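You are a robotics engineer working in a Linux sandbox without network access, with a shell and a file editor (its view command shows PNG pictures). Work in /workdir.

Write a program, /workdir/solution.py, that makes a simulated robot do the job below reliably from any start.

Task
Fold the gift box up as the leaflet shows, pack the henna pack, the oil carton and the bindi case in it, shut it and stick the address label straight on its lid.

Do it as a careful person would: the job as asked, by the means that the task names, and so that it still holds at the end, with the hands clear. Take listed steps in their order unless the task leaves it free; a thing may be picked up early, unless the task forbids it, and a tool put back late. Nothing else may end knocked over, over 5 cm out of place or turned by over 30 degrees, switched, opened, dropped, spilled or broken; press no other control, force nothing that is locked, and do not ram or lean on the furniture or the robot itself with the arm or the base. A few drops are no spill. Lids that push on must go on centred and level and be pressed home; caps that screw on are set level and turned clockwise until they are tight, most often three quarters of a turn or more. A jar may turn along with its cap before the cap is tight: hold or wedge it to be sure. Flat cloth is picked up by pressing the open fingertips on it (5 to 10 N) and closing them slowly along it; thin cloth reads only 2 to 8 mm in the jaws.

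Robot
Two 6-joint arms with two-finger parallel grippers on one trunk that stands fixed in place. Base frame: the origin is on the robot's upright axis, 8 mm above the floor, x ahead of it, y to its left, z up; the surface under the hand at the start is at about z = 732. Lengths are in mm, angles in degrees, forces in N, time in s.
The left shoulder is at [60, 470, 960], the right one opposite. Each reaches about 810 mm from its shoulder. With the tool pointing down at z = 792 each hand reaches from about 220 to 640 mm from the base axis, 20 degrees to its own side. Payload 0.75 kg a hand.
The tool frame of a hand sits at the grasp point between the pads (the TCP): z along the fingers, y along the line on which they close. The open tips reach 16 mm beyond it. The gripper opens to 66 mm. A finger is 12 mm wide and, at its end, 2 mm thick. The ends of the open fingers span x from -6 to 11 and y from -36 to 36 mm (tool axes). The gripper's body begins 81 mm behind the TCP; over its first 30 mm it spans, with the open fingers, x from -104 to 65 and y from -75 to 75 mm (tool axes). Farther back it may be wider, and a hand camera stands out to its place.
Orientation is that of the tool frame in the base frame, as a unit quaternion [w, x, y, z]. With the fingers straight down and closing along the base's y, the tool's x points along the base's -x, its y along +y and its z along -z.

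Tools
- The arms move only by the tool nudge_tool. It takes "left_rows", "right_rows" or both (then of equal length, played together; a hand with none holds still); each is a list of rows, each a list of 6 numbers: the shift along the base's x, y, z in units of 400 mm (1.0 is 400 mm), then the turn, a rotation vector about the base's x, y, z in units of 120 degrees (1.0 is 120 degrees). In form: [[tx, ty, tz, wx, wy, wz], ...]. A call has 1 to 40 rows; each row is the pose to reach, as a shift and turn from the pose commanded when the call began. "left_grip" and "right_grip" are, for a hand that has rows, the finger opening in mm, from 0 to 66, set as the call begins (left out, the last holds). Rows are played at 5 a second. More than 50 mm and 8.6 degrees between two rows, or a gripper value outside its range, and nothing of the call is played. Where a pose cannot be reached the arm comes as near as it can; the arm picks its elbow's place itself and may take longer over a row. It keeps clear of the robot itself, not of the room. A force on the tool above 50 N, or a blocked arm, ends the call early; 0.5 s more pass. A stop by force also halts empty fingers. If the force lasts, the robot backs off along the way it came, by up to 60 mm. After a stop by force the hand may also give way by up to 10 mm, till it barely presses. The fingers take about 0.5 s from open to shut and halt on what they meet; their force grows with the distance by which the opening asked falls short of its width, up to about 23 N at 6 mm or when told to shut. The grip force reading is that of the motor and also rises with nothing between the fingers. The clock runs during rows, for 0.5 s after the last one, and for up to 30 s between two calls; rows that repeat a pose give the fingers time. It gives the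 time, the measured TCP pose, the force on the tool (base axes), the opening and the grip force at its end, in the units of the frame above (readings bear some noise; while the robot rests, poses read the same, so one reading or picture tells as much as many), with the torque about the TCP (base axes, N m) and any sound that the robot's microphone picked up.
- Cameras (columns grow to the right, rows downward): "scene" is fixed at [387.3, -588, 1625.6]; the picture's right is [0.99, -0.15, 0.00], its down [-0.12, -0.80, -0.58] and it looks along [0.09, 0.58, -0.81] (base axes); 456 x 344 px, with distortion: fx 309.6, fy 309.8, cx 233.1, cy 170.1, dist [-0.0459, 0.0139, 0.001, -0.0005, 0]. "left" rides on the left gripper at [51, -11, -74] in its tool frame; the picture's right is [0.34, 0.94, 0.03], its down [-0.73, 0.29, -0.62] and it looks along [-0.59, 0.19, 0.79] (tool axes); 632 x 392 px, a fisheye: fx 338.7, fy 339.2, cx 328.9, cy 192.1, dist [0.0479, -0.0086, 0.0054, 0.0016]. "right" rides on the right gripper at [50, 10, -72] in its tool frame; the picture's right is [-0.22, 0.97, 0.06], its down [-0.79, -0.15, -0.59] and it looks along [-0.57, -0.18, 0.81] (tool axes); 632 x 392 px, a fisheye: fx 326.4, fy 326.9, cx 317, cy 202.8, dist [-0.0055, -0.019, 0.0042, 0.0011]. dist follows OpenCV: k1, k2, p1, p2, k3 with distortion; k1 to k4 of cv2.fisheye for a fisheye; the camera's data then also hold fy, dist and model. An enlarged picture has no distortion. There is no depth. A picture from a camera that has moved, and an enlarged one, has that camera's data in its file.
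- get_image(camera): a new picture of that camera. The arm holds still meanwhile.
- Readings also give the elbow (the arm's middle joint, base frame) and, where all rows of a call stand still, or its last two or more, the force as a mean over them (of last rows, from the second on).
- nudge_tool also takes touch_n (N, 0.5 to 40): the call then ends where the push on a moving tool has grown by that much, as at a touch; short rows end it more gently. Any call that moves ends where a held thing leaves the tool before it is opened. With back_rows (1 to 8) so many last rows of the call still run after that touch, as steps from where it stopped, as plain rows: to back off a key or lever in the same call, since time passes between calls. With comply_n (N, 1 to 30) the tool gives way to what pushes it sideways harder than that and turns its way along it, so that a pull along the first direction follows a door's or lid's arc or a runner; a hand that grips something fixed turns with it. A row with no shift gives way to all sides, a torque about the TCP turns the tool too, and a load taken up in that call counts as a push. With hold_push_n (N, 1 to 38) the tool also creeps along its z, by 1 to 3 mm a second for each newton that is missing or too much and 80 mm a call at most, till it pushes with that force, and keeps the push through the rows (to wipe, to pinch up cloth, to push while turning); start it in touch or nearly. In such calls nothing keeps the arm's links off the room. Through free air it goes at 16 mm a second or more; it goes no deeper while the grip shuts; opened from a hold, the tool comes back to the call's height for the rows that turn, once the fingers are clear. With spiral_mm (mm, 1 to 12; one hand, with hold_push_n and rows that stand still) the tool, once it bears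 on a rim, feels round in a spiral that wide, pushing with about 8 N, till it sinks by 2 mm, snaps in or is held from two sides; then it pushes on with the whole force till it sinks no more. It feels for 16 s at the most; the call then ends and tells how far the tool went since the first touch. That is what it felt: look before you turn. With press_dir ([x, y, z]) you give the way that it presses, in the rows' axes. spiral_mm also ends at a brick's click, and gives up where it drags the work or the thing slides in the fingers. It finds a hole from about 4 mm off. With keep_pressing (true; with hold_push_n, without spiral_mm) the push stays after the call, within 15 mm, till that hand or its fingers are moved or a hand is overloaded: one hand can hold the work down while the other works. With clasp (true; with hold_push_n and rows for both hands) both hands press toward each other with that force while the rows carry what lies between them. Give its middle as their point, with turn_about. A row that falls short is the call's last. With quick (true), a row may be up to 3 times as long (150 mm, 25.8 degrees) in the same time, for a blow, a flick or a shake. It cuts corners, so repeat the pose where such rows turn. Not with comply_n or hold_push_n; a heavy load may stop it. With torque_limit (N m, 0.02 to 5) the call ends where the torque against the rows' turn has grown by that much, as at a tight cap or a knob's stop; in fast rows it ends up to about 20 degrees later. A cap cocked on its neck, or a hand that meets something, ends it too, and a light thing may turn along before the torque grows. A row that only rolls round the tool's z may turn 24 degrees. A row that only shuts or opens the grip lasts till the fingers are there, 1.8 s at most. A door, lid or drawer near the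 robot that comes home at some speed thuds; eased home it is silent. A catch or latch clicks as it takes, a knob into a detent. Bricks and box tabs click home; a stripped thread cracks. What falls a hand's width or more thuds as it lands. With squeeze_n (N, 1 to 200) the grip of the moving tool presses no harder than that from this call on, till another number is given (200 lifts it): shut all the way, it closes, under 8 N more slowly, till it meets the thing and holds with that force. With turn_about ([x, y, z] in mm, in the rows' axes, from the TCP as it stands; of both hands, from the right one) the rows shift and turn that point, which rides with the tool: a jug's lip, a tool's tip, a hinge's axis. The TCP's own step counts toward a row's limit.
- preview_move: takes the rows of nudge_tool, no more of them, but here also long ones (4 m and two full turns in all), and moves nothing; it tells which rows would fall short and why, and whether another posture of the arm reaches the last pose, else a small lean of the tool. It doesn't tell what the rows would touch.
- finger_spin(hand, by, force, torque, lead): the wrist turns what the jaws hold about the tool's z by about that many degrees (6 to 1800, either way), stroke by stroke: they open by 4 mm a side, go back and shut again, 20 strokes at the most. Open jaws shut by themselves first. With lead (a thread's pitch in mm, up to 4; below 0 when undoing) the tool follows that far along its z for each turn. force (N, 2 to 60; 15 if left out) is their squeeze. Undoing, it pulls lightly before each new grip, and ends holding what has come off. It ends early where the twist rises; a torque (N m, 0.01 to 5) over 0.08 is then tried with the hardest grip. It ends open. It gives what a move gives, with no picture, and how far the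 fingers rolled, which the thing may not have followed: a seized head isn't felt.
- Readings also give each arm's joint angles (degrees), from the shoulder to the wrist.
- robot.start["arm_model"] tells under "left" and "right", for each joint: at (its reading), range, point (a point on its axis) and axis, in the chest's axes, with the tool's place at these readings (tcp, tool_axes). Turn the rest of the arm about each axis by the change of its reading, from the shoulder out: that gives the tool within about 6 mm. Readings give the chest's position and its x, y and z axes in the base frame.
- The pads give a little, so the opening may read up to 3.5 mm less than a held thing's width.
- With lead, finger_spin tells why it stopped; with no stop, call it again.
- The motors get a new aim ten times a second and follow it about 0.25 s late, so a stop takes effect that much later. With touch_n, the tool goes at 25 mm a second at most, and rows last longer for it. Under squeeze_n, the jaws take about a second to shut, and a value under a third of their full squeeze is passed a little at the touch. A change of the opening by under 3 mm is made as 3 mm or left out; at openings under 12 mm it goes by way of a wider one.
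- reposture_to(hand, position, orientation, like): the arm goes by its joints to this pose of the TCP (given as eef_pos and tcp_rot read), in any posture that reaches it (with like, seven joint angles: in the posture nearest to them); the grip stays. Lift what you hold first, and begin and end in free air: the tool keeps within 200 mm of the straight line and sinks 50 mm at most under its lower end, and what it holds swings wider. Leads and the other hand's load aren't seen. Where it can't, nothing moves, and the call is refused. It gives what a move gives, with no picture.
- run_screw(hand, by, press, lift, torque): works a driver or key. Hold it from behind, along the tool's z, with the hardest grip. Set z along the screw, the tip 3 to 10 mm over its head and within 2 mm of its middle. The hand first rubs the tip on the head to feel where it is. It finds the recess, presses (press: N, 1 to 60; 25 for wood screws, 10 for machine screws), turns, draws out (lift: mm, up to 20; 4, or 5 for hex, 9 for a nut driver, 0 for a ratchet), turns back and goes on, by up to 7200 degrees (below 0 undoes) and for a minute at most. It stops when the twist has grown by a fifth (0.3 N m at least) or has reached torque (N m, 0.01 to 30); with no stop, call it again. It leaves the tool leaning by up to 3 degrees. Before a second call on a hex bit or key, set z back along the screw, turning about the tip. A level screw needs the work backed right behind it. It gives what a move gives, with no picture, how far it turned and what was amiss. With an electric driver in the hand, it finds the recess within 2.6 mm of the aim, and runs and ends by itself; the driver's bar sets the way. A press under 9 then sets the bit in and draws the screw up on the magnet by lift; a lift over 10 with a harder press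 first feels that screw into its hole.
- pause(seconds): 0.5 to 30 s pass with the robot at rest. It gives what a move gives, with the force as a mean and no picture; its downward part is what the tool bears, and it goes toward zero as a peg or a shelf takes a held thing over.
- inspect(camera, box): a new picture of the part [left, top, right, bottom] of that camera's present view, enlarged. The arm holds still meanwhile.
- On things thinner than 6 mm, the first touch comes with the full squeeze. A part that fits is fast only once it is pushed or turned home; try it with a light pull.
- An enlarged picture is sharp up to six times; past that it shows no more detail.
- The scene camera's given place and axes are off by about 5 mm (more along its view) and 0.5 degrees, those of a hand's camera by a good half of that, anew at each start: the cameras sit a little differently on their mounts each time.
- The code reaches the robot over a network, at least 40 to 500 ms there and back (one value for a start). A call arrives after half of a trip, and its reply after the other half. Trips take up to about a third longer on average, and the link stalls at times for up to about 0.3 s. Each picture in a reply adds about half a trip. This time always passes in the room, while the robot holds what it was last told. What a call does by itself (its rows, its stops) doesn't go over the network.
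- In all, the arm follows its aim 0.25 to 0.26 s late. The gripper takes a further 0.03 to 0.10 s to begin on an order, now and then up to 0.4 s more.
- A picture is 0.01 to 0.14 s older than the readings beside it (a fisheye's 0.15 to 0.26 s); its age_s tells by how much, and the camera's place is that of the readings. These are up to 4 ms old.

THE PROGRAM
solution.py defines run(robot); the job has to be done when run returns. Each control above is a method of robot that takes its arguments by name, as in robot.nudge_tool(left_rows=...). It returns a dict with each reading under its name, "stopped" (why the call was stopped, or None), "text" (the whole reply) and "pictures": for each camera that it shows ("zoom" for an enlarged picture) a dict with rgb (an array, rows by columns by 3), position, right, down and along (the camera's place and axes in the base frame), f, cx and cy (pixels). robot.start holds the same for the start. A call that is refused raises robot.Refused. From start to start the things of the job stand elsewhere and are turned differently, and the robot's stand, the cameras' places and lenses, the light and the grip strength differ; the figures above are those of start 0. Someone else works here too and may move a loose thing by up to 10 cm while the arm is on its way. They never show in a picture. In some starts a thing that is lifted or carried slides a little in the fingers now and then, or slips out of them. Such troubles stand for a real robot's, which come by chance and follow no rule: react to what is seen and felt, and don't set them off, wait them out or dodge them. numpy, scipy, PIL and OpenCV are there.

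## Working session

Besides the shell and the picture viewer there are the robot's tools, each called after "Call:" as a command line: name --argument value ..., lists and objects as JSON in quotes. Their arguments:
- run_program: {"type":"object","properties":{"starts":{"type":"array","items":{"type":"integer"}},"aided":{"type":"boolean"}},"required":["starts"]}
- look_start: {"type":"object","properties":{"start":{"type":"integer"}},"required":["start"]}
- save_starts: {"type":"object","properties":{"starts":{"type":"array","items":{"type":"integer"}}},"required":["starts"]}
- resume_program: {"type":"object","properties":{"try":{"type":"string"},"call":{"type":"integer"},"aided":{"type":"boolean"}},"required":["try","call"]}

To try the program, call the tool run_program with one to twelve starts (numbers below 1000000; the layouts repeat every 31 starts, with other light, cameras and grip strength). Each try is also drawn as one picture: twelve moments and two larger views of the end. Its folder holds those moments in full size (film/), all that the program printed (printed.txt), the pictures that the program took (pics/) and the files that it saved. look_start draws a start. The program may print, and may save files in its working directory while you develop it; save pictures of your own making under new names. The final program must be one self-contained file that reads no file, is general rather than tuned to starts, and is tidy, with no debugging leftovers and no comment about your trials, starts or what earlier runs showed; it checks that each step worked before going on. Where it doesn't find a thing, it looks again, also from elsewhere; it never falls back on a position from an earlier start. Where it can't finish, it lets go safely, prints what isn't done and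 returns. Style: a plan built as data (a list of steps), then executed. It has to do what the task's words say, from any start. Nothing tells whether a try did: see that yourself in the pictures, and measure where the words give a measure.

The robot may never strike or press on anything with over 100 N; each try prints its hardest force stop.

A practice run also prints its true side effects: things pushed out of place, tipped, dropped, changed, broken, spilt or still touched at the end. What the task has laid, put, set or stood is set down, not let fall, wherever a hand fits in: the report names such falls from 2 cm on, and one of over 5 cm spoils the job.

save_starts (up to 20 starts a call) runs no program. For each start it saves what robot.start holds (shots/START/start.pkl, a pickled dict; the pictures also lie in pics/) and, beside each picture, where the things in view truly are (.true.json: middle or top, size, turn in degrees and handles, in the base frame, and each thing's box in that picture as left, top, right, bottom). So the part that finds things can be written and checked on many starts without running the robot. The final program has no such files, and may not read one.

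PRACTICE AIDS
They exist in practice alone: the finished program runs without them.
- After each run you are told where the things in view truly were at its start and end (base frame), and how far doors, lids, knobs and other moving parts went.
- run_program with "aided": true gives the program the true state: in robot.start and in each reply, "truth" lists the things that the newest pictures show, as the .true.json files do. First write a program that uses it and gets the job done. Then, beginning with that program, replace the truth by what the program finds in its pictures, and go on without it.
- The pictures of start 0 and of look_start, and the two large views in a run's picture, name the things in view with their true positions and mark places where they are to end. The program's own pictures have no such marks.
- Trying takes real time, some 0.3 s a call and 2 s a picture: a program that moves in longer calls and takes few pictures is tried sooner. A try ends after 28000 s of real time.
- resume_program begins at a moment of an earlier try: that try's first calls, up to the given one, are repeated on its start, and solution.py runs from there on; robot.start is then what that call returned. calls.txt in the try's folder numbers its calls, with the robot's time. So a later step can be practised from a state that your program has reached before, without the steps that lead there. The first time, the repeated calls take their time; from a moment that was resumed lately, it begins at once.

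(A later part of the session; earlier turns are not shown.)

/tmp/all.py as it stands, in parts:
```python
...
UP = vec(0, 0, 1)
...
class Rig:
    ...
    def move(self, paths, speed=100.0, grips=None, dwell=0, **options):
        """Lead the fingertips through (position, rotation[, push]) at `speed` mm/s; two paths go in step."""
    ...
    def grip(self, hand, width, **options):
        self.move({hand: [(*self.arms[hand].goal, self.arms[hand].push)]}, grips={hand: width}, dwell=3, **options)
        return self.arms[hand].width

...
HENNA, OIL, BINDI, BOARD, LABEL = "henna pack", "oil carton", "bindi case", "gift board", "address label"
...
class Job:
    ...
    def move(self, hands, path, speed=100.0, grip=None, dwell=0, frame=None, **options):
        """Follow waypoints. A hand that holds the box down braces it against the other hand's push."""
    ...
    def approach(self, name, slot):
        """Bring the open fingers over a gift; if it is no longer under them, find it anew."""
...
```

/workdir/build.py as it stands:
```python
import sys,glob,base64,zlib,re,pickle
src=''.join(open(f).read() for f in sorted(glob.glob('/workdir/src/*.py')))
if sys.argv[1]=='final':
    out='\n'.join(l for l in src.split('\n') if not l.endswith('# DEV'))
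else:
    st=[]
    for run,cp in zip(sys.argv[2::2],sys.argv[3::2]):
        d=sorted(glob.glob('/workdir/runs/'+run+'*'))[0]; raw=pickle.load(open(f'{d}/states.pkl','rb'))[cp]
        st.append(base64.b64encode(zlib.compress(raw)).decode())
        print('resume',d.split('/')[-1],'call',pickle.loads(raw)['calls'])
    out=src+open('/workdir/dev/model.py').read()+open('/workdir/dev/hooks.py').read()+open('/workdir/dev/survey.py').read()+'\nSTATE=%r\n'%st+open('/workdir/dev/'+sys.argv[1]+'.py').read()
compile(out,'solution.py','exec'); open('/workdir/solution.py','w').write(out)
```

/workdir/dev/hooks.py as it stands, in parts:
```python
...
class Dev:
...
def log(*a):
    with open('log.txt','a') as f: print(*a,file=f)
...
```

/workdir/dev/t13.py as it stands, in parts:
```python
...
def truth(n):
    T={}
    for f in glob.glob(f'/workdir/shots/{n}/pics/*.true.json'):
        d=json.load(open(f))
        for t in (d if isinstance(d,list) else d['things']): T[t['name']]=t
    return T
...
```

```bash
cd /workdir; cat src/52_look.py src/54_place.py src/38_things.py
```

```text
    # ------------------------------------------------------------ looking

    def calibrate(self):
        """Learn both arms' errors and the table's height from pictures of the flat blank."""
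        rig = self.rig
        blank = find_blank(rig)
        rig.move({hand: [rest_pose(hand)] for hand in HANDS}, 160)
        shots = {hand: survey_blank(rig, hand, blank) for hand in HANDS}
        if min(map(len, shots.values())) < 7:
            raise Failed("too few pictures show the flat box")
        blank, misses = solve_calibration(rig, shots, blank)
        log("calibration", [len(s) for s in shots.values()], misses.round(1), blank[0], yaw_of(blank))  # DEV
        if np.sum(misses > 1.8) > 3:
            raise Failed("the pictures of the flat box disagree")
        for arm in self.arms.values():
            arm.learn_servo()
        self.box = self.first_place = blank

    def look_round(self, hand, target, distance):
        """Pictures of a place, each from as new a direction as the arm allows."""
        arm, obstacles, choices, rays = self.arms[hand], self.obstacles(), [], [vec(0, 0, 1)]
        bearing = atan2(*(target - shoulder(hand))[1::-1])
        for lean, tilt, roll in itertools.product(range(-30, 50, 15), range(-30, 31, 15), (-110, -70, -30, 10, 50, 90)):
            tip = viewpoint(self.rig, hand, target, rz(bearing) @ ry(lean) @ rx(tilt) @ rz(roll * SIDE[hand]) @ DOWN, distance)
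            q, ray = arm.joints_for(tip), unit(target - compose(tip, self.rig.mounts[hand])[0])
            if (ray[2] < -0.72 and tip[0][2] > self.box[0][2] + 105 and abs(q[3]) < 80
                    and arm.reaches(tip, 9) and clearance(tip, obstacles) > 30):
                choices.append((tip, q, ray))
        while choices:
            merits = [min(45, *(acos(ray @ other) for other in rays)) - 0.3 * acos(-ray[2]) - 0.06 * np.abs(q - arm.q).sum()
                      for _, q, ray in choices]
            tip, _, ray = choices.pop(int(np.argmax(merits)))
            rays.append(ray)
            self.travel(hand, tip, 105, grip=66)
            self.rig.move({hand: [tip]})
            yield self.rig.look(hand)

    def overview(self, hand, y):
        """Two pictures of the table on a hand's own side."""
        self.rest(hand)
        views = []
        for x, lean in ((250, 22), (380, 8)):
            self.rig.move({hand: [(vec(x, y * SIDE[hand], 1030), rz(-20 * SIDE[hand]) @ ry(lean) @ DOWN)]}, 160, {hand: 66}, 1)
            views.append(self.rig.look(hand))
        return views

    def likely_places(self, hand, name):
        """Where a thing was last seen, where a gift shows on the board, then where pictures from above suggest it."""
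        if name in self.things:
            yield self.things.pop(name).pose[0]
        size, bottom = USUAL_SIZES[name], self.box[0][2] + {BOARD: 0, LABEL: FEEDER_HEIGHT}.get(name, USUAL_SIZES[BOARD][2])
        if name not in (BOARD, LABEL):
            board = self.things[BOARD].pose[0]
            yield search_block(itertools.islice(self.look_round(hand, board, 270), 3), name, size, bottom, board, 120).pose[0]
        for y in (340, 220, 430):
            yield search_block(self.overview(hand, y), name, size, bottom, (430, (y - 40) * SIDE[hand]), 280).pose[0]

    def find(self, name):
        hand = "right" if name == LABEL else "left"
        for place in self.likely_places(hand, name):
            views = []
            for view in itertools.islice(self.look_round(hand, place, 300 if name == BOARD else 210), 3):
                views.append(view)
                block = len(views) > 1 and match_block(views, name, self.box[0][2], place)
                if block:
                    self.things[name] = block
                    return block
        raise Failed(f"the {name} is nowhere to be seen")

    def survey(self, expected):
        """Learn the box's place and its panels' angles from both sides and from the front; gives the pictures."""
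        ranges = {name: (0, 110) if name in expected else (angle - 10, angle + 10) for name, angle in self.angles.items()
                  if name in expected or (name in ("front", "back", "lid") and self.angles["back"] > 30)}
        angles = dict(self.angles, **expected)
        for hand in sorted(HANDS, key=lambda hand: -self.where(hand)[2]):
            self.stand_by(hand)
        self.rig.move({hand: [arm.goal] for hand, arm in self.arms.items()}, grips=dict.fromkeys(HANDS, 66), dwell=1)
        views = [self.rig.look(hand) for hand in HANDS]
        for hand in (self.near, OTHER[self.near]):
            self.move(hand, [at((-60, 45, 150), attitude(18, 5, -25))], 150, dwell=1)
            views.append(self.rig.look(hand))
            self.stand_by(hand)
            box, seen = track_box(views, self.box if len(views) == 3 else search_box(views, self.box, angles), angles, ranges)
            evidence = agreement(views, box, seen)
            log('  survey', len(views), '%.0f of %d' % (evidence.sum(), np.count_nonzero(evidence)))  # DEV
            if evidence.sum() > 0.35 * np.count_nonzero(evidence):
                self.box, self.angles = box, seen
                return views
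        raise Failed("the box does not look as it should")

    def stands(self, expected, slack):
        """Whether panels are seen at the angles expected."""
        self.survey(expected)
        return all(abs(self.angles[name] - angle) <= slack for name, angle in expected.items())

    # ------------------------------------------------------------ making room

    def room(self, pose, low, high):
        """How far two sets of points in the box's frame keep from the gift board and from the label feeder."""
        board, feeder = self.things[BOARD], compose(self.things[LABEL].pose, (vec(32, 0, 0), np.eye(3)))
        return min((np.abs(apply(compose(invert(other), pose), points)) - half)[:, :2].max(1).min()
                   for other, half, points in ((board.pose, board.size / 2 + BOARD_RIM, low), (feeder, vec(71, 60, 0), high)))

    def better_place(self, needs):
        """A clearly better place for the box than its present one, or None. A blank that is hard to slide gets more leeway."""
        low, high = (np.vstack([edge_points(outline, 10)[0] * share for share in (0.6, 1)]) for outline in (needs.low, needs.high))
        footing = [(x, y, 0) for x, y in needs.footing]
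        inland = np.array([rz(slant)[:, 0] for slant in sweep(-TABLE_SLANT, TABLE_SLANT, 1)]).T
        table_edges = (apply(self.first_place, edge_points(OUTLINE, 5)[0]) @ inland).min(0)

        def cost(pose):
            (x, y, _), yaw, hand = pose[0], yaw_of(pose), needs.hand or nearer_hand(pose)
            stretch = np.linalg.norm(apply(pose, MIRROR[hand] @ needs.wrist) - shoulder(hand))
            overhang = (table_edges - apply(pose, footing) @ inland).max()
            faults = ((needs.xs[0] - x, 2.5), (x - needs.xs[1], 0.4), (needs.ys[0] - y, 1.5), (y - needs.ys[1], 1.5), (abs(y), 0.05),
                      (abs(yaw), 0.5), (abs(yaw + 2) - 6, 3), (stretch - 565, 1.5), (overhang - 3, 2.5), (14 - self.room(pose, low, high), 3))
            return sum(weight * max(0, fault) for fault, weight in faults)

        best = min(((vec(x, y, self.box[0][2]), rz(yaw)) for x in range(339, 406, 6) for y in range(-100, 101, 5) for yaw in (-12, -8, -4, 0, 4)),
                   key=lambda pose: cost(pose) + 0.1 * abs(pose[0][0] - 375))
        log('  place', best[0], round(yaw_of(best)), 'cost %.0f now %.0f' % (cost(best), cost(self.box)))  # DEV
        return best if cost(best) + 16 + (0 if self.clicked else 2 * self.slides ** 2) < cost(self.box) else None

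    def make_room(self, needs):
        self.survey({})
        start, place = self.box, self.better_place(needs)
        if place:
            (self.drag_box if self.clicked else self.slide_blank)(place)
            self.survey({})
            self.clings |= apart(start, self.box) < 0.35 * apart(start, place)

    def drag_box(self, place):
        """Draw the box to a place by a finished side wall."""
        hand = nearer_hand(blend(self.box, place, 0.5)) if "left" in self.clicked else "right"
        waypoint = self.take_wall(hand, 31)
        self.move(hand, [waypoint], 50, dwell=1, frame=place)
        self.box = place
        self.free_wall(hand)

    def slide_blank(self, place):
        """Slide the flat blank by the roomiest way: under the fingertips or, if it clings to the table, by two notches."""
        start, rim = self.box, edge_points(OUTLINE, 8)[0]
        corners = [blend(start, place, 0.5)] + [(vec(a[0][0], b[0][1], a[0][2]), turned[1])
                                                for a, b in ((start, place), (place, start)) for turned in (start, place)]
        ways = [[blend(a, b, t) for a, b in ((start, corner), (corner, place)) for t in (0.25, 0.5, 0.75, 1)] for corner in corners]
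        way = max(ways, key=lambda way: min(8, *(self.room(pose, rim, rim) for pose in way)))

        def spot(hand, pose, point, force):
            """The hand leans so that the arm stays stretched: a folded arm digs its fingertips in as they slide."""
            point, r, _ = self.placed(hand, at(point, attitude(roll=70)), pose)
            ray = (point - shoulder(hand)) * (1, 1, 0)
            r = matrix_of(np.interp(np.linalg.norm(ray), (510, 650, 730), (8, -29, -44)) * np.cross(UP, unit(ray))) @ r
            return at(point - min(r[2] @ (x, y, 0) for x in (-5, 10) for y in (-2, 2)) * UP, r, push=-force * UP)

        def both(spots, speed, **options):
            self.rig.move({hand: [spot(hand, *values) for values in spots] for hand in HANDS}, speed, **options)

        landing, seat, force = (vec(109, 104, 0), vec(105.5, 88, 0), 5) if self.clings else (vec(30, 125, CARD), vec(30, 125, CARD), 8)
        both([(start, landing + z * UP, 0) for z in (105, 9)], 150, grips=dict.fromkeys(HANDS, 0))
        both([(start, landing, 0), (start, landing, force), (start, seat, force)], 30)
        both([(pose, seat, force) for pose in way] + [(place, seat, share * force) for share in (1, 0.8, 0.6, 0.4, 0.2, 0)], 45)
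        both([(place, seat + z * UP, 0) for z in (5, 72)], 100)
        self.slides += 1
        self.box = place


# ---------------------------------------------------------------- the gifts, their board and the label

HENNA, OIL, BINDI, BOARD, LABEL = "henna pack", "oil carton", "bindi case", "gift board", "address label"
FEEDER_HEIGHT, BOARD_RIM = 75.0, 7.0
USUAL_SIZES = {HENNA: vec(124, 29, 17), OIL: vec(69, 23, 22), BINDI: vec(48, 39, 16), BOARD: vec(226, 145, 8), LABEL: vec(78, 55, 0.2)}
CORNERS = np.array(list(itertools.product((-0.5, 0.5), repeat=3)))


@functools.lru_cache(maxsize=40)
def shade(view, name):
    """An image that is higher on a thing than around it; NaN on the robot."""
    levels = np.log(view.smooth() + 12)
    if name != LABEL:
        levels = cv2.morphologyEx(levels, cv2.MORPH_OPEN, np.ones((5, 5)))
    red, blue = levels[..., 0] - levels[..., 1], levels[..., 2] - levels[..., 1]
    image = {HENNA: np.clip(2 * np.minimum(0.02 - red, -0.1 - blue), 0, 0.3),
             BINDI: np.clip(red - 0.35, 0, 0.3),
             OIL: np.clip(np.minimum(-0.45 - blue, 0.9 - 3 * np.abs(red - 0.22)), 0, 0.3),
             BOARD: 0.5 * levels[..., 2] - levels[..., 0], LABEL: 0.25 * levels[..., 2] - 0.5 * np.clip(red, 0.05, 0.45)}[name]
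    image = cv2.morphologyEx(image, cv2.MORPH_CLOSE, np.ones((5, 5)))
    return np.where(view.fingers | (view.dark() & (name == BOARD)), np.nan, image)


def tinted(view, name, card):
    """An image that is 1 where a gift's colour shows, judged against some points on the pink card."""
    levels = np.where(view.fingers, np.nan, np.moveaxis(np.log(view.smooth() + 12), -1, 0))
    red, green, blue = (level - np.nanmedian(sample(level, view.project(card))) for level in levels)
    r, b = red - green, blue - green
    found = {HENNA: (r < -0.4) & (red < -0.45), OIL: (b < -0.45) & (red > -0.2) & (r < 0.1), BINDI: (r > 0.25) & (r + red > 0.35)}
    return found[name].astype(np.float32)


class Block:
    """A thing with square corners: its pose, with x along its longest side, and its size."""

    def __init__(self, name, pose, size):
        self.name, self.pose, self.size = name, pose, size

    @property
    def corners(self):
        return apply(self.pose, CORNERS * self.size)

    def changed(self, x):
        """Shifted, turned and grown in its own axes; it grows upward from where it rests."""
        return Block(self.name, compose(self.pose, (x[:3] + x[8] / 2 * UP, matrix_of(x[3:6]))), self.size + x[6:])

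    def outline(self, view):
        """Points on its outline in a view, as blends of its corners, and the outward normals there."""
        pixels = view.project(self.corners)
        hull = cv2.convexHull(pixels.astype(np.float32), returnPoints=False)[:, 0]
        blends, normals = [], []
        for i, j in zip(hull, np.roll(hull, -1)):
            side = pixels[j] - pixels[i]
            for share in np.linspace(0, 1, int(np.clip(np.linalg.norm(side) / 5, 2, 24)) + 1)[1:-1]:
                blends.append(np.eye(8)[i] * (1 - share) + np.eye(8)[j] * share)
                normals.append(unit(vec(side[1], -side[0])))
        return np.reshape(blends, (-1, 8)), np.reshape(normals, (-1, 2))


def search_block(views, name, size, bottom, near, radius):
    """The likeliest place of a thing that rests at a height."""
    outline = both_halves([(-size[0] / 2, size[1] / 2), (size[0] / 2, size[1] / 2)])
    top, rotation = search_outline([(view, shade(view, name)) for view in views], outline, bottom + size[2],
                                   range(-90, 90, 5), 2 + size[1] / 75, 1.3, near, radius)
    return Block(name, (top - size[2] / 2 * UP, rotation), size)


def fit_block(views, guess, spread, reaches=(18, 12, 8, 5, 4)):
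    """Fit a thing to its outline in the views; gives it and, for each view, the share of the outline that agrees."""
    x, spread = np.zeros(9), vec(*spread)
    for reach in reaches:
        matches, block = [], guess.changed(x * spread)
        for view in views:
            blends, normals = block.outline(view)
            pixels = view.project(blends @ block.corners)
            shift, strength = steepest_drop(shade(view, guess.name), pixels, normals, reach)
            found = strength > 0.008
            matches.append((view, blends[found], (pixels + normals * shift[:, None])[found], normals[found], len(found)))

        def misses(x):
            corners = guess.changed(x * spread).corners
            return [np.sum((view.project(blends @ corners) - target) * normals, 1) for view, blends, target, normals, _ in matches]

        x = least_squares(lambda x: np.concatenate(misses(x) + [x] * 4), x, loss="cauchy", f_scale=max(1, reach / 4), max_nfev=8).x
    return guess.changed(x * spread), vec(*(np.sum(np.abs(miss) < 2.5) / match[-1] for miss, match in zip(misses(x), matches)))


def match_block(views, name, table, near):
    """A thing near a place, if two views bear it out. A gift may also lie off its board, or on its side."""
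    size, board = USUAL_SIZES[name], USUAL_SIZES[BOARD][2]
    ways = {BOARD: [(size, 0)], LABEL: [(size, FEEDER_HEIGHT)]}.get(name, itertools.product((size, size[[0, 2, 1]]), (board, 0)))
    spread = (8, 8, 2, 0.01, 0.01, 8, 0.5, 0.5, 0.01) if name == LABEL else (6, 6, 0.01, 0.01, 0.01, 8, *(size * (0.05, 0.04, 0.02)))
    found = []
    for rank, (size, bottom) in enumerate(ways):
        block, shares = fit_block(views, search_block(views, name, size, table + bottom, near, 110), spread)
        found.append((np.sort(shares)[-2:].mean() - 0.08 * rank, block))
    share, block = max(found, key=lambda entry: entry[0])
    log('  match', name, np.array([f[0] for f in found]), block.pose[0], block.size)  # DEV
    return block if share > 0.55 else None
```

```bash
cd /workdir && python3 - <<'E'
import pickle,numpy as np
R=pickle.load(open('runs/085_start44/rec.pkl','rb'))
print(R[0].keys())
for r in R:
    if 480<=r['call']<=500:
        o=r['o']; print(r['call'], {k:(v if not k.endswith('rows') else len(v)) for k,v in r.get('a',r.get('kw',{})).items()}, o.get('clock'), o['left_eef_pos'], o['left_contact_force'], o['left_width'], o['left_gripper_force'], [l for l in o['text'].split('\n') if 'heard' in l])
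for r in R:
    for t in r['o'].get('truth') or []:
        if t['name']=='bindi case' and 470<r['call']<520: print(r['call'], {k:v for k,v in t.items() if k!='box'})
E
cat runs/085_start44/printed.txt | tail -20; ls runs/085_start44
```

```text
dict_keys(['call', 'o', 'arms', 'hands', 'box'])
480 {} 1061.7 [401.7, 223.9, 804.7] [0.9, 0.6, 1.9] 65.8 0.1 []
481 {} 1063.3 [401.3, 224.1, 775.3] [1.4, 0.4, 1.6] 65.8 0.1 []
482 {} 1066.7 [400.4, 223.4, 774.0] [0.0, -0.3, 2.1] 38.6 8.1 []
483 {} 1068.8 [404.0, 222.7, 857.5] [0.5, -0.5, -4.3] 37.3 7.6 ['heard: crack']
484 {} 1077.7 [357.9, 193.5, 866.8] [3.3, -4.7, -2.2] 37.3 7.1 []
485 {} 1080.7 [343.7, 185.4, 867.8] [3.2, -3.0, -1.5] 37.3 7.5 []
487 {} 1085.1 [356.2, 34.5, 810.6] [-0.1, 0.2, 1.3] 37.3 7.7 []
488 {} 1087.3 [362.9, 37.9, 775.8] [-4.7, 6.3, 1.0] 37.3 7.2 []
489 {} 1089.4 [363.3, 37.2, 775.8] [-3.0, 1.8, 1.1] 43.3 0.1 []
490 {} 1091.2 [358.1, 32.5, 813.2] [0.9, -0.1, -3.1] 43.3 0.1 []
491 {} 1094.2 [345.3, 182.0, 869.0] [2.7, -3.4, -1.5] 43.3 0.1 []
492 {} 1095.8 [344.9, 182.5, 868.9] [2.5, -4.2, -1.1] 43.3 0.0 []
493 {} 1100.5 [357.8, 181.4, 891.8] [3.3, -3.6, -0.8] 43.3 0.1 []
494 {} 1102.3 [358.0, 182.7, 891.8] [2.3, -2.3, -0.8] 66.0 0.0 []
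497 {} 1106.5 [311.2, 45.6, 911.7] [-1.9, 4.6, -0.4] 66.0 0.0 []
499 {} 1110.2 [358.1, 181.7, 891.6] [2.9, -3.3, -1.6] 66.0 0.1 []
500 {} 1112.3 [358.8, 181.0, 891.9] [3.3, -0.9, 0.0] 66.0 0.1 []
471 {'name': 'bindi case', 'centre': [402.0, 223.0, 763.0], 'size': [52.0, 42.0, 15.0], 'yaw': -34.0, 'tilt': 0, 'foot_top_z': [756.0, 771.0]}
472 {'name': 'bindi case', 'centre': [402.0, 223.0, 763.0], 'size': [52.0, 42.0, 15.0], 'yaw': -34.0, 'tilt': 0, 'foot_top_z': [756.0, 771.0]}
474 {'name': 'bindi case', 'centre': [402.0, 223.0, 763.0], 'size': [52.0, 42.0, 15.0], 'yaw': -34.0, 'tilt': 0, 'foot_top_z': [756.0, 771.0]}
475 {'name': 'bindi case', 'centre': [402.0, 223.0, 763.0], 'size': [52.0, 42.0, 15.0], 'yaw': -34.0, 'tilt': 0, 'foot_top_z': [756.0, 771.0]}
477 {'name': 'bindi case', 'centre': [402.0, 223.0, 763.0], 'size': [52.0, 42.0, 15.0], 'yaw': -34.0, 'tilt': 0, 'foot_top_z': [756.0, 771.0]}
478 {'name': 'bindi case', 'centre': [402.0, 223.0, 763.0], 'size': [52.0, 42.0, 15.0], 'yaw': -34.0, 'tilt': 0, 'foot_top_z': [756.0, 771.0]}
480 {'name': 'bindi case', 'centre': [402.0, 223.0, 763.0], 'size': [52.0, 42.0, 15.0], 'yaw': -34.0, 'tilt': 0, 'foot_top_z': [756.0, 771.0]}
481 {'name': 'bindi case', 'centre': [402.0, 223.0, 763.0], 'size': [52.0, 42.0, 15.0], 'yaw': -34.0, 'tilt': 0, 'foot_top_z': [756.0, 771.0]}
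482 {'name': 'bindi case', 'centre': [403.0, 224.0, 763.0], 'size': [52.0, 42.0, 15.0], 'yaw': -34.0, 'tilt': 0, 'foot_top_z': [756.0, 771.0]}
483 {'name': 'bindi case', 'centre': [405.0, 222.0, 847.0], 'size': [52.0, 42.0, 15.0], 'yaw': -34.0, 'tilt': 1, 'foot_top_z': [839.0, 855.0]}
484 {'name': 'bindi case', 'centre': [357.0, 195.0, 855.0], 'size': [52.0, 42.0, 15.0], 'yaw': -147.0, 'tilt': 12, 'foot_top_z': [840.0, 869.0]}
485 {'name': 'bindi case', 'centre': [343.0, 188.0, 855.0], 'size': [52.0, 42.0, 15.0], 'yaw': 180.0, 'tilt': 15, 'foot_top_z': [841.0, 869.0]}
487 {'name': 'bindi case', 'centre': [352.0, 38.0, 799.0], 'size': [52.0, 42.0, 15.0], 'yaw': -180.0, 'tilt': 7, 'foot_top_z': [789.0, 809.0]}
488 {'name': 'bindi case', 'centre': [359.0, 42.0, 764.0], 'size': [52.0, 42.0, 15.0], 'yaw': -180.0, 'tilt': 8, 'foot_top_z': [754.0, 775.0]}
489 {'name': 'bindi case', 'centre': [359.0, 42.0, 759.0], 'size': [52.0, 42.0, 15.0], 'yaw': 180.0, 'tilt': 0, 'foot_top_z': [751.0, 766.0]}
490 {'name': 'bindi case', 'centre': [359.0, 42.0, 759.0], 'size': [52.0, 42.0, 15.0], 'yaw': 180.0, 'tilt': 0, 'foot_top_z': [751.0, 766.0]}
491 {'name': 'bindi case', 'centre': [359.0, 42.0, 759.0], 'size': [52.0, 42.0, 15.0], 'yaw': 180.0, 'tilt': 0, 'foot_top_z': [751.0, 766.0]}
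492 {'name': 'bindi case', 'centre': [359.0, 42.0, 759.0], 'size': [52.0, 42.0, 15.0], 'yaw': 180.0, 'tilt': 0, 'foot_top_z': [751.0, 766.0]}
493 {'name': 'bindi case', 'centre': [359.0, 42.0, 759.0], 'size': [52.0, 42.0, 15.0], 'yaw': 180.0, 'tilt': 0, 'foot_top_z': [751.0, 766.0]}
494 {'name': 'bindi case', 'centre': [359.0, 42.0, 759.0], 'size': [52.0, 42.0, 15.0], 'yaw': 180.0, 'tilt': 0, 'foot_top_z': [751.0, 766.0]}
497 {'name': 'bindi case', 'centre': [359.0, 42.0, 759.0], 'size': [52.0, 42.0, 15.0], 'yaw': 180.0, 'tilt': 0, 'foot_top_z': [751.0, 766.0]}
499 {'name': 'bindi case', 'centre': [359.0, 42.0, 759.0], 'size': [52.0, 42.0, 15.0], 'yaw': 180.0, 'tilt': 0, 'foot_top_z': [751.0, 766.0]}
500 {'name': 'bindi case', 'centre': [359.0, 42.0, 759.0], 'size': [52.0, 42.0, 15.0], 'yaw': 180.0, 'tilt': 0, 'foot_top_z': [751.0, 766.0]}
501 {'name': 'bindi case', 'centre': [359.0, 42.0, 759.0], 'size': [52.0, 42.0, 15.0], 'yaw': 180.0, 'tilt': 0, 'foot_top_z': [751.0, 766.0]}
502 {'name': 'bindi case', 'centre': [359.0, 42.0, 759.0], 'size': [52.0, 42.0, 15.0], 'yaw': 180.0, 'tilt': 0, 'foot_top_z': [751.0, 766.0]}
505 {'name': 'bindi case', 'centre': [359.0, 42.0, 759.0], 'size': [52.0, 42.0, 15.0], 'yaw': 180.0, 'tilt': 0, 'foot_top_z': [751.0, 766.0]}
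507 {'name': 'bindi case', 'centre': [359.0, 42.0, 759.0], 'size': [52.0, 42.0, 15.0], 'yaw': 180.0, 'tilt': 0, 'foot_top_z': [751.0, 766.0]}
508 {'name': 'bindi case', 'centre': [359.0, 42.0, 759.0], 'size': [52.0, 42.0, 15.0], 'yaw': 180.0, 'tilt': 0, 'foot_top_z': [751.0, 766.0]}
509 {'name': 'bindi case', 'centre': [359.0, 42.0, 759.0], 'size': [52.0, 42.0, 15.0], 'yaw': 180.0, 'tilt': 0, 'foot_top_z': [751.0, 766.0]}
510 {'name': 'bindi case', 'centre': [359.0, 42.0, 759.0], 'size': [52.0, 42.0, 15.0], 'yaw': 180.0, 'tilt': 0, 'foot_top_z': [751.0, 766.0]}
511 {'name': 'bindi case', 'centre': [361.0, 41.0, 759.0], 'size': [52.0, 42.0, 15.0], 'yaw': -180.0, 'tilt': 0, 'foot_top_z': [751.0, 766.0]}
512 {'name': 'bindi case', 'centre': [361.0, 41.0, 759.0], 'size': [52.0, 42.0, 15.0], 'yaw': -180.0, 'tilt': 0, 'foot_top_z': [751.0, 766.0]}
513 {'name': 'bindi case', 'centre': [361.0, 41.0, 759.0], 'size': [52.0, 42.0, 15.0], 'yaw': -180.0, 'tilt': 0, 'foot_top_z': [751.0, 766.0]}
514 {'name': 'bindi case', 'centre': [361.0, 42.0, 759.0], 'size': [52.0, 42.0, 15.0], 'yaw': 180.0, 'tilt': 0, 'foot_top_z': [751.0, 766.0]}
515 {'name': 'bindi case', 'centre': [361.0, 43.0, 759.0], 'size': [52.0, 42.0, 15.0], 'yaw': -180.0, 'tilt': 0, 'foot_top_z': [752.0, 767.0]}
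517 {'name': 'bindi case', 'centre': [362.0, 45.0, 760.0], 'size': [52.0, 42.0, 15.0], 'yaw': 180.0, 'tilt': 1, 'foot_top_z': [752.0, 768.0]}
518 {'name': 'bindi case', 'centre': [363.0, 48.0, 761.0], 'size': [52.0, 42.0, 15.0], 'yaw': 178.0, 'tilt': 1, 'foot_top_z': [753.0, 769.0]}
Trouble at 'peel the label off its feeder': the address label is nowhere to be seen.
Trouble at 'peel the label off its feeder': the address label is nowhere to be seen.
FAILED 25 its check failed
calls.txt
film
film.png
log.txt
pics
printed.txt
rec.pkl
s01_failed_s.png
solution.py
states.pkl
views.pkl
```

```bash
cd /workdir && cat dev/hooks.py && cat dev/e64.py && python3 -c "
import pickle;k=list(pickle.load(open('runs/085_start44/states.pkl','rb')));print(len(k),k[:5],k[-5:])"
```

```text
# ======== DEV HOOKS
import pickle, base64, zlib, traceback, time
np.set_printoptions(suppress=True, precision=2, linewidth=220)
class Dev:
    states={}; calls=0; rec=[]; truth={}; views=[]; rig=None; job=None; npic=0; t0=time.process_time(); quiet=False; fresh=set()
def log(*a):
    with open('log.txt','a') as f: print(*a,file=f)
class Spy:
    def __init__(s,robot): s.r=robot; s.start=robot.start; s.Refused=robot.Refused; s.note(robot.start)
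    def note(s,o):
        Dev.fresh={t['name'] for t in o.get('truth') or []}
        for t in o.get('truth') or []: Dev.truth[t['name']]=t
    def __getattr__(s,n):
        def f(**kw):
            o=getattr(s.r,n)(**kw); Dev.calls+=1; s.note(o)
            return o
        return f
SHORT={'front wall':'F','back wall':'B','lid':'lid','tuck flap':'flap'}
for _h in HANDS:
    for _k,_v in {'front ear':'fe','back ear':'be','outer wall':'o','wall top':'t','inner wall':'i','lid wing':'w'}.items(): SHORT[_h+' '+_k]=_h[0].upper()+_v
def tstate():
    T=Dev.truth
    if 'gift box' not in T: return ''
    b=T['gift box']
    return 'box%s y%.0f t%s '%([int(v) for v in b['centre']],b['yaw']+90,b.get('tilt'))+' '.join('%s=%.0f%s'%(v,T['gift box '+k]['now'],'' if 'gift box '+k in Dev.fresh else '?') for k,v in SHORT.items() if 'gift box '+k in T and abs(T['gift box '+k]['now'])>=1)
def tchange():
    s=tstate().replace(', ',',').replace('?','').split(); old=getattr(Dev,'last',[]); Dev.last=s
    return ' '.join(x for x in s if x not in old)
_play=Rig.play
def play(self,call):
    try: return _play(self,call)
    finally:
        o=self.reply; s='#%d'%Dev.calls
        Dev.rec.append(dict(call=Dev.calls,o={k:v for k,v in o.items() if k!='pictures'},arms={h:dict(q=a.q,aim=a.aim,cmd=a.command,heading=a.heading,sag=a.sag,friction=a.friction,tip=a.tip,goal=a.goal) for h,a in self.arms.items()},hands=[h for h in HANDS if h+'_rows' in call],box=getattr(Dev.job,'box',None)))
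        Dev.states[str(Dev.calls)]=freeze()
        box=getattr(Dev.job,'box',None)
        for h in HANDS:
            if h+'_rows' in call:
                a=self.arms[h]; fr=invert(box) if box is not None else (np.zeros(3),np.eye(3))
                g=apply(fr,a.goal[0]); s+=' %s %s e%s F%s w%.0f'%(h[0].upper(),g.round(0),(apply(fr,a.tip[0])-g).round(1),(fr[1]@o[h+'_contact_force']).round(0),a.width)
        _L,_R=self.arms['left'],self.arms['right']; _g=hand_gap(_L.tip,_L.width,_R.tip,_R.width)
        if _g[0]<8: s+=' GAP %.0f %s'%_g
        notes=[l for l in o['text'].split('\n') if not l.startswith(('clock','left_','right_','chest','left joints','right joints'))]
        import re
        if not Dev.quiet or notes: log(re.sub(r' +',' ',s).replace('. ',' ').replace('.]',']').replace('[ ','['),'|',tchange(),[n[:70] for n in notes] or '')
Rig.play=play
_look=Rig.look
def look(self,c,*a,**k):
    v=_look(self,c,*a,**k)
    Dev.views.append(dict(cam=c,call=Dev.calls,lens=v.lens,png=cv2.imencode('.png',v.rgb)[1],pose=v.pose,truth=dict(Dev.truth),fresh=set(Dev.fresh),tips={h:self.arms[h].tip for h in HANDS},widths={h:self.arms[h].width for h in HANDS},box=getattr(Dev.job,'box',None),angles=dict(getattr(Dev.job,'angles',{}))))
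    return v
Rig.look=look
def snap(name,centre=(40,0,30),w=170,cams=('scene',)):
    rig=Dev.rig
    for cam in cams:
        if cam=='scene':
            v=View(Dev.scene,camera_pose(Dev.scene)); c=apply(Dev.job.box,centre); u=v.project(c); r=w*v.lens['f']/np.linalg.norm(c-v.pose[0])
            bx=np.clip(np.r_[u-[r,.75*r],u+[r,.75*r]],0,[455,343,455,343])
            rgb=rig.robot.inspect(camera='scene',box=[int(x) for x in bx])['pictures']['zoom']['rgb']
        else: rgb=rig.look(cam).rgb[::-1,::-1]
        Dev.npic+=1; cv2.imwrite('s%02d_%s_%s.png'%(Dev.npic,name,cam[0]),np.asarray(rgb,np.uint8)[...,::-1])
    log('  snap',Dev.npic,name,tstate())
def freeze():
    rig=Dev.rig
    return pickle.dumps(dict(rig={k:({a:b for a,b in v.items() if a not in('pictures','truth')} if k=='reply' else v) for k,v in rig.__dict__.items() if k not in('arms','robot')},arms={h:a.__dict__ for h,a in rig.arms.items()},job={k:({n:(b.name,b.pose,b.size) for n,b in v.items()} if k=='things' else v) for k,v in Dev.job.__dict__.items() if k not in('rig','arms','views')},calls=Dev.calls,truth=Dev.truth,scene=Dev.scene))
def checkpoint(name):
    Dev.states[name]=freeze()
    log('== checkpoint',name,'call',Dev.calls,'t %.0f cpu %.0f'%(Dev.rig.reply['clock'],time.process_time()-Dev.t0),tstate())
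def run(robot):
    spy=Spy(robot)
    if STATE:
        st=min((pickle.loads(zlib.decompress(base64.b64decode(x))) for x in STATE),key=lambda st:sum(np.linalg.norm(vec(*st['rig']['reply'][h+'_eef_pos'])-robot.start[h+'_eef_pos']) for h in HANDS))
        rig=Rig.__new__(Rig); rig.__dict__.update(st['rig']); rig.robot=spy; rig.arms={}
        for h in HANDS: rig.arms[h]=Arm.__new__(Arm); rig.arms[h].__dict__.update(st['arms'][h])
        job=Job(rig); job.__dict__.update(st['job']); job.things={n:Block(*b) for n,b in job.things.items()}; Dev.calls=st['calls']; Dev.truth=dict(st['truth'],**Dev.truth); Dev.scene=st['scene']
    else:
        rig=Rig(spy); job=Job(rig); Dev.scene=dict(robot.start['pictures']['scene'],rgb=np.zeros((1,1,3)))
    Dev.rig,Dev.job=rig,job
    try: experiment(job)
    except Exception: log(traceback.format_exc()); print(traceback.format_exc()[-50:])
    pickle.dump(Dev.views,open('views.pkl','wb'))
    pickle.dump(Dev.states,open('states.pkl','wb'))
    pickle.dump(Dev.rec,open('rec.pkl','wb'))
    log('END',tstate())
def draw(*a,**k): pass

def relocate(job):
    job.box,job.angles=true_box(Dev.truth,Dev.fresh,job.box[0][2]); log('  relocate',job.box[0],'%.1f'%yaw_of(job.box))
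def experiment(job):
    mv=Job.move; Dev.quiet=True
    def m(self,hands,path,speed=100.0,*a,**k):
        if len(path)>20:
            mv(self,hands,path[:12],speed); log('   RESULT',tstate(),self.rig.reply[hands+'_contact_force']); 
            return mv(self,hands,[at(path[11][0]-(6,0,0),path[11][1])],speed)
        return mv(self,hands,path,speed,*a,**k)
    Job.move=m
    hand=job.near
    job.pin(OTHER[hand], 29, 10, 40, 45)
    for back,out,roll,pre in ((9,16,-90,17),(9,16,-102,17),(9,16,-90,12),(9,16,-102,12),(9,16,-115,17),(9,16,-115,12),(9,6,-96,17),(9,6,-96,12),(9,25,-105,17),(9,16,-102,9),(9,16,-90,17),(9,16,-102,17)):
        log('VAR',back,out,roll,pre)
        hinge, r, finger = Hinge((-51.6, 29, CARD / 2), (-1, 0, 0)), attitude(back, out, roll), (10, -33, 0)
        try: job.pry(hand, hinge, 52.1, (1, 0, 0), r, finger, 66, (pre, 12), 4.5,5)
        except Failed as e: log(e); job.rise(hand,60)
577 ['s0', '1', '3', '4', '6'] ['724', '725', '726', '728', '730']
```

```bash
cd /workdir && cat > dev/e64.py <<'E'
def experiment(job):
    Dev.quiet=True; rig=job.rig; arm=job.arms['left']
    for name,slot in ((BINDI,(-19, 38, -180, -7, 6)),(OIL,(-2, -34, -90, 11, 0)),(HENNA,(29, 0, -90, 28, 0))):
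        gift,(p,r),along=job.approach(name,slot)
        w=min(66,gift.size[1]+21)
        log('RESULT',name,Dev.truth[name]['size'],'along',along)
        rig.move({"left": [(p + 30 * UP, r)]}, 100, {"left": w}, 1)
        for sq in (2,3,4,5,6,7,7.9,9,11,13,16,20,200):
            rig.move({"left": [(p, r)]}, 50, dwell=1)
            t=rig.reply['clock']
            rig.move({"left": [(p, r)]}, grips={"left": 0}, dwell=6, squeeze_n=sq)
            s='RESULT sq %.0f t %.1f w %.1f f %.1f'%(sq,rig.reply['clock']-t,arm.width,rig.reply['left_gripper_force']); heard=[l for l in rig.reply['text'].split('\n') if 'heard' in l]
            z=Dev.truth[name]['centre'][2]
            rig.move({"left": [(p+25*UP, r)]}, dwell=3); heard+=[l for l in rig.reply['text'].split('\n') if 'heard' in l]
            log(s,'-> w %.1f f %.1f lifted %.0f tilt %s'%(arm.width,rig.reply['left_gripper_force'],Dev.truth[name]['centre'][2]-z,Dev.truth[name]['tilt']),heard)
            rig.move({"left": [(p+UP, r)]}, 50, dwell=1)
            rig.grip('left',w,squeeze_n=200)
            if heard: break
        rig.move({"left": [(p+80*UP, r)]})
E
python3 build.py e64 085_start44 s17
```

```text
resume 085_start44 call 378
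```

Call:
resume_program --try "085_start44" --call 378 --aided true

```text
start 44: the program ran to its end; ended at 1264 s after 206 calls; force stops 0; side effects: bk cones broken; bk oil broken; bk bindis broken; picture: runs/086_start44/film.png
truly, at the start (base frame, mm): gift box middle [376.0, -114.0, 750.0], turned -100.0 degrees; henna pack middle [558.0, 292.0, 764.0], turned 127.0 degrees; gift box inside top [379.0, -115.0, 751.0], turned -100.0 degrees; oil carton middle [492.0, 243.0, 767.0], turned -151.0 degrees; bindi case middle [403.0, 224.0, 763.0], turned -34.0 degrees; address label middle [387.0, -433.0, 823.0], turned -126.0 degrees; gift box right outer wall middle [355.0, -227.0, 750.0], turned to -0.0 degrees (shut 90.0, open 0.0); gift box right wall top middle [350.0, -257.0, 750.0], turned to -0.0 degrees (shut 90.0, open 0.0); gift box right back ear middle [432.0, -233.0, 750.0], turned to 0.0 degrees (shut 90.0, open 0.0); gift box right front ear middle [281.0, -206.0, 750.0], turned to -0.0 degrees (shut 90.0, open 0.0); gift box right inner wall middle [345.0, -285.0, 750.0], turned to -0.0 degrees (shut 90.0, open 0.0); gift box back wall middle [452.0, -128.0, 750.0], turned to -0.0 degrees (shut 90.0, open 0.0); gift box front wall middle [299.0, -101.0, 750.0], turned to 0.0 degrees (shut 90.0, open 0.0); gift box right lid wing middle [511.0, -236.0, 750.0], turned to 0.0 degrees (shut 90.0, open 0.0); gift box lid middle [528.0, -142.0, 750.0], turned to -0.0 degrees (shut 90.0, open 0.0); gift box left outer wall middle [396.0, -1.0, 750.0], turned to -0.0 degrees (shut 90.0, open 0.0)
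truly, at the end (base frame, mm): gift box middle [378.0, 2.0, 750.0], turned -90.0 degrees; henna pack middle [563.0, 280.0, 764.0], turned 128.0 degrees; gift box inside top [382.0, 2.0, 751.0], turned -90.0 degrees; oil carton middle [493.0, 245.0, 767.0], turned -151.0 degrees; bindi case middle [409.0, 217.0, 763.0], turned -34.0 degrees; address label middle [387.0, -433.0, 823.0], turned -126.0 degrees; gift box right lid wing middle [431.0, -95.0, 853.0], turned to -0.0 degrees (shut 90.0, open 0.0); gift box right wall top middle [378.0, -84.0, 803.0], turned to 85.7 degrees (shut 90.0, open 0.0); gift board middle [478.0, 243.0, 752.0], turned -60.0 degrees; gift box right outer wall middle [378.0, -87.0, 776.0], turned to 89.5 degrees (shut 90.0, open 0.0); gift box tuck flap middle [433.0, 1.0, 925.0], turned to 0.0 degrees (shut 90.0, open 0.0); gift box lid middle [431.0, 1.0, 853.0], turned to -0.5 degrees (shut 90.0, open 0.0); gift box front wall middle [326.0, 2.0, 776.0], turned to 89.4 degrees (shut 90.0, open 0.0); gift box back wall middle [430.0, 1.0, 776.0], turned to 89.3 degrees (shut 90.0, open 0.0); gift box left lid wing middle [433.0, 97.0, 853.0], turned to -4.5 degrees (shut 90.0, open 0.0); gift box left back ear middle [408.0, 87.0, 775.0], turned to 89.4 degrees (shut 90.0, open 0.0)
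truly, parts that move: gift box right outer wall turns from 90 (shut) to 0 (open) degrees: -0 at the start, -0 to 90.8 on the way, 89.5 at the end; gift box right wall top turns from 90 (shut) to 0 (open) degrees: -0 at the start, -0 to 98.8 on the way, 85.7 at the end; gift box right back ear turns from 90 (shut) to 0 (open) degrees: 0 at the start, -1.1 to 152.1 on the way, 89.4 at the end; gift box right front ear turns from 90 (shut) to 0 (open) degrees: -0 at the start, -2.3 to 151.9 on the way, 89.4 at the end; gift box right inner wall turns from 90 (shut) to 0 (open) degrees: -0 at the start, -0 to 112.3 on the way, 93.5 at the end; gift box back wall turns from 90 (shut) to 0 (open) degrees: -0 at the start, -0 to 109.8 on the way, 89.3 at the end; gift box front wall turns from 90 (shut) to 0 (open) degrees: 0 at the start, 0 to 135.5 on the way, 89.4 at the end; gift box right lid wing turns from 90 (shut) to 0 (open) degrees: 0 at the start, 0 to 0 on the way, -0 at the end
```

```bash
cd /workdir && grep RESULT runs/086_start44/log.txt
```

```text
RESULT bindi case [52.0, 42.0, 15.0] along 0
RESULT sq 2 t 3.5 w 41.5 f 1.4 -> w 41.4 f 1.8 lifted 31 tilt 1 []
RESULT sq 3 t 3.6 w 40.8 f 4.2 -> w 40.8 f 4.4 lifted 33 tilt 1 []
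RESULT sq 4 t 3.6 w 40.9 f 4.2 -> w 40.8 f 4.4 lifted 31 tilt 1 []
RESULT sq 5 t 3.7 w 40.8 f 3.3 -> w 40.8 f 4.1 lifted 31 tilt 1 []
RESULT sq 6 t 3.7 w 40.7 f 4.5 -> w 40.7 f 4.4 lifted 31 tilt 1 []
RESULT sq 7 t 3.6 w 40.5 f 5.9 -> w 40.5 f 5.5 lifted 31 tilt 1 []
RESULT sq 8 t 4.3 w 40.1 f 6.7 -> w 39.9 f 6.2 lifted 32 tilt 1 []
RESULT sq 9 t 3.6 w 37.8 f 7.6 -> w 37.3 f 7.7 lifted 33 tilt 1 ['heard: crack']
RESULT oil carton [73.0, 25.0, 22.0] along 0
RESULT sq 2 t 3.6 w 24.8 f 2.0 -> w 24.8 f 1.5 lifted 29 tilt 0 []
RESULT sq 3 t 4.2 w 24.4 f 3.8 -> w 24.4 f 3.8 lifted 30 tilt 1 []
RESULT sq 4 t 3.6 w 24.4 f 3.7 -> w 24.4 f 4.1 lifted 27 tilt 1 []
RESULT sq 5 t 3.8 w 24.4 f 3.9 -> w 24.4 f 4.2 lifted 33 tilt 1 []
RESULT sq 6 t 3.6 w 24.4 f 3.5 -> w 24.4 f 3.6 lifted 29 tilt 1 []
RESULT sq 7 t 3.7 w 24.1 f 6.4 -> w 24.1 f 6.3 lifted 30 tilt 1 []
RESULT sq 8 t 4.1 w 24.1 f 6.7 -> w 24.1 f 6.5 lifted 30 tilt 1 []
RESULT sq 9 t 3.6 w 23.8 f 8.1 -> w 23.8 f 8.2 lifted 28 tilt 1 []
RESULT sq 11 t 3.7 w 22.6 f 10.3 -> w 22.4 f 9.3 lifted 31 tilt 1 []
RESULT sq 13 t 3.0 w 21.2 f 11.8 -> w 21.2 f 11.7 lifted 30 tilt 1 []
RESULT sq 16 t 3.2 w 20.1 f 12.1 -> w 20.1 f 12.4 lifted 29 tilt 0 ['heard: crack']
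RESULT henna pack [125.0, 30.0, 17.0] along 0
RESULT sq 2 t 3.4 w 29.4 f 3.4 -> w 29.4 f 2.7 lifted 29 tilt 0 []
RESULT sq 3 t 3.4 w 29.3 f 3.8 -> w 29.3 f 3.7 lifted 31 tilt 1 []
RESULT sq 4 t 3.4 w 29.1 f 4.8 -> w 29.1 f 4.9 lifted 28 tilt 0 []
RESULT sq 5 t 3.4 w 29.1 f 5.0 -> w 29.1 f 4.9 lifted 32 tilt 1 []
RESULT sq 6 t 3.4 w 29.1 f 4.7 -> w 29.1 f 4.9 lifted 31 tilt 1 []
RESULT sq 7 t 3.6 w 29.1 f 5.3 -> w 29.1 f 5.5 lifted 31 tilt 1 []
RESULT sq 8 t 3.4 w 29.1 f 6.4 -> w 29.0 f 6.7 lifted 30 tilt 1 []
RESULT sq 9 t 2.9 w 28.9 f 7.7 -> w 28.9 f 7.8 lifted 33 tilt 1 []
RESULT sq 11 t 3.4 w 26.8 f 9.2 -> w 26.8 f 9.5 lifted 31 tilt 1 []
RESULT sq 13 t 2.9 w 25.2 f 10.9 -> w 25.2 f 10.9 lifted 31 tilt 0 ['heard: crack']
```

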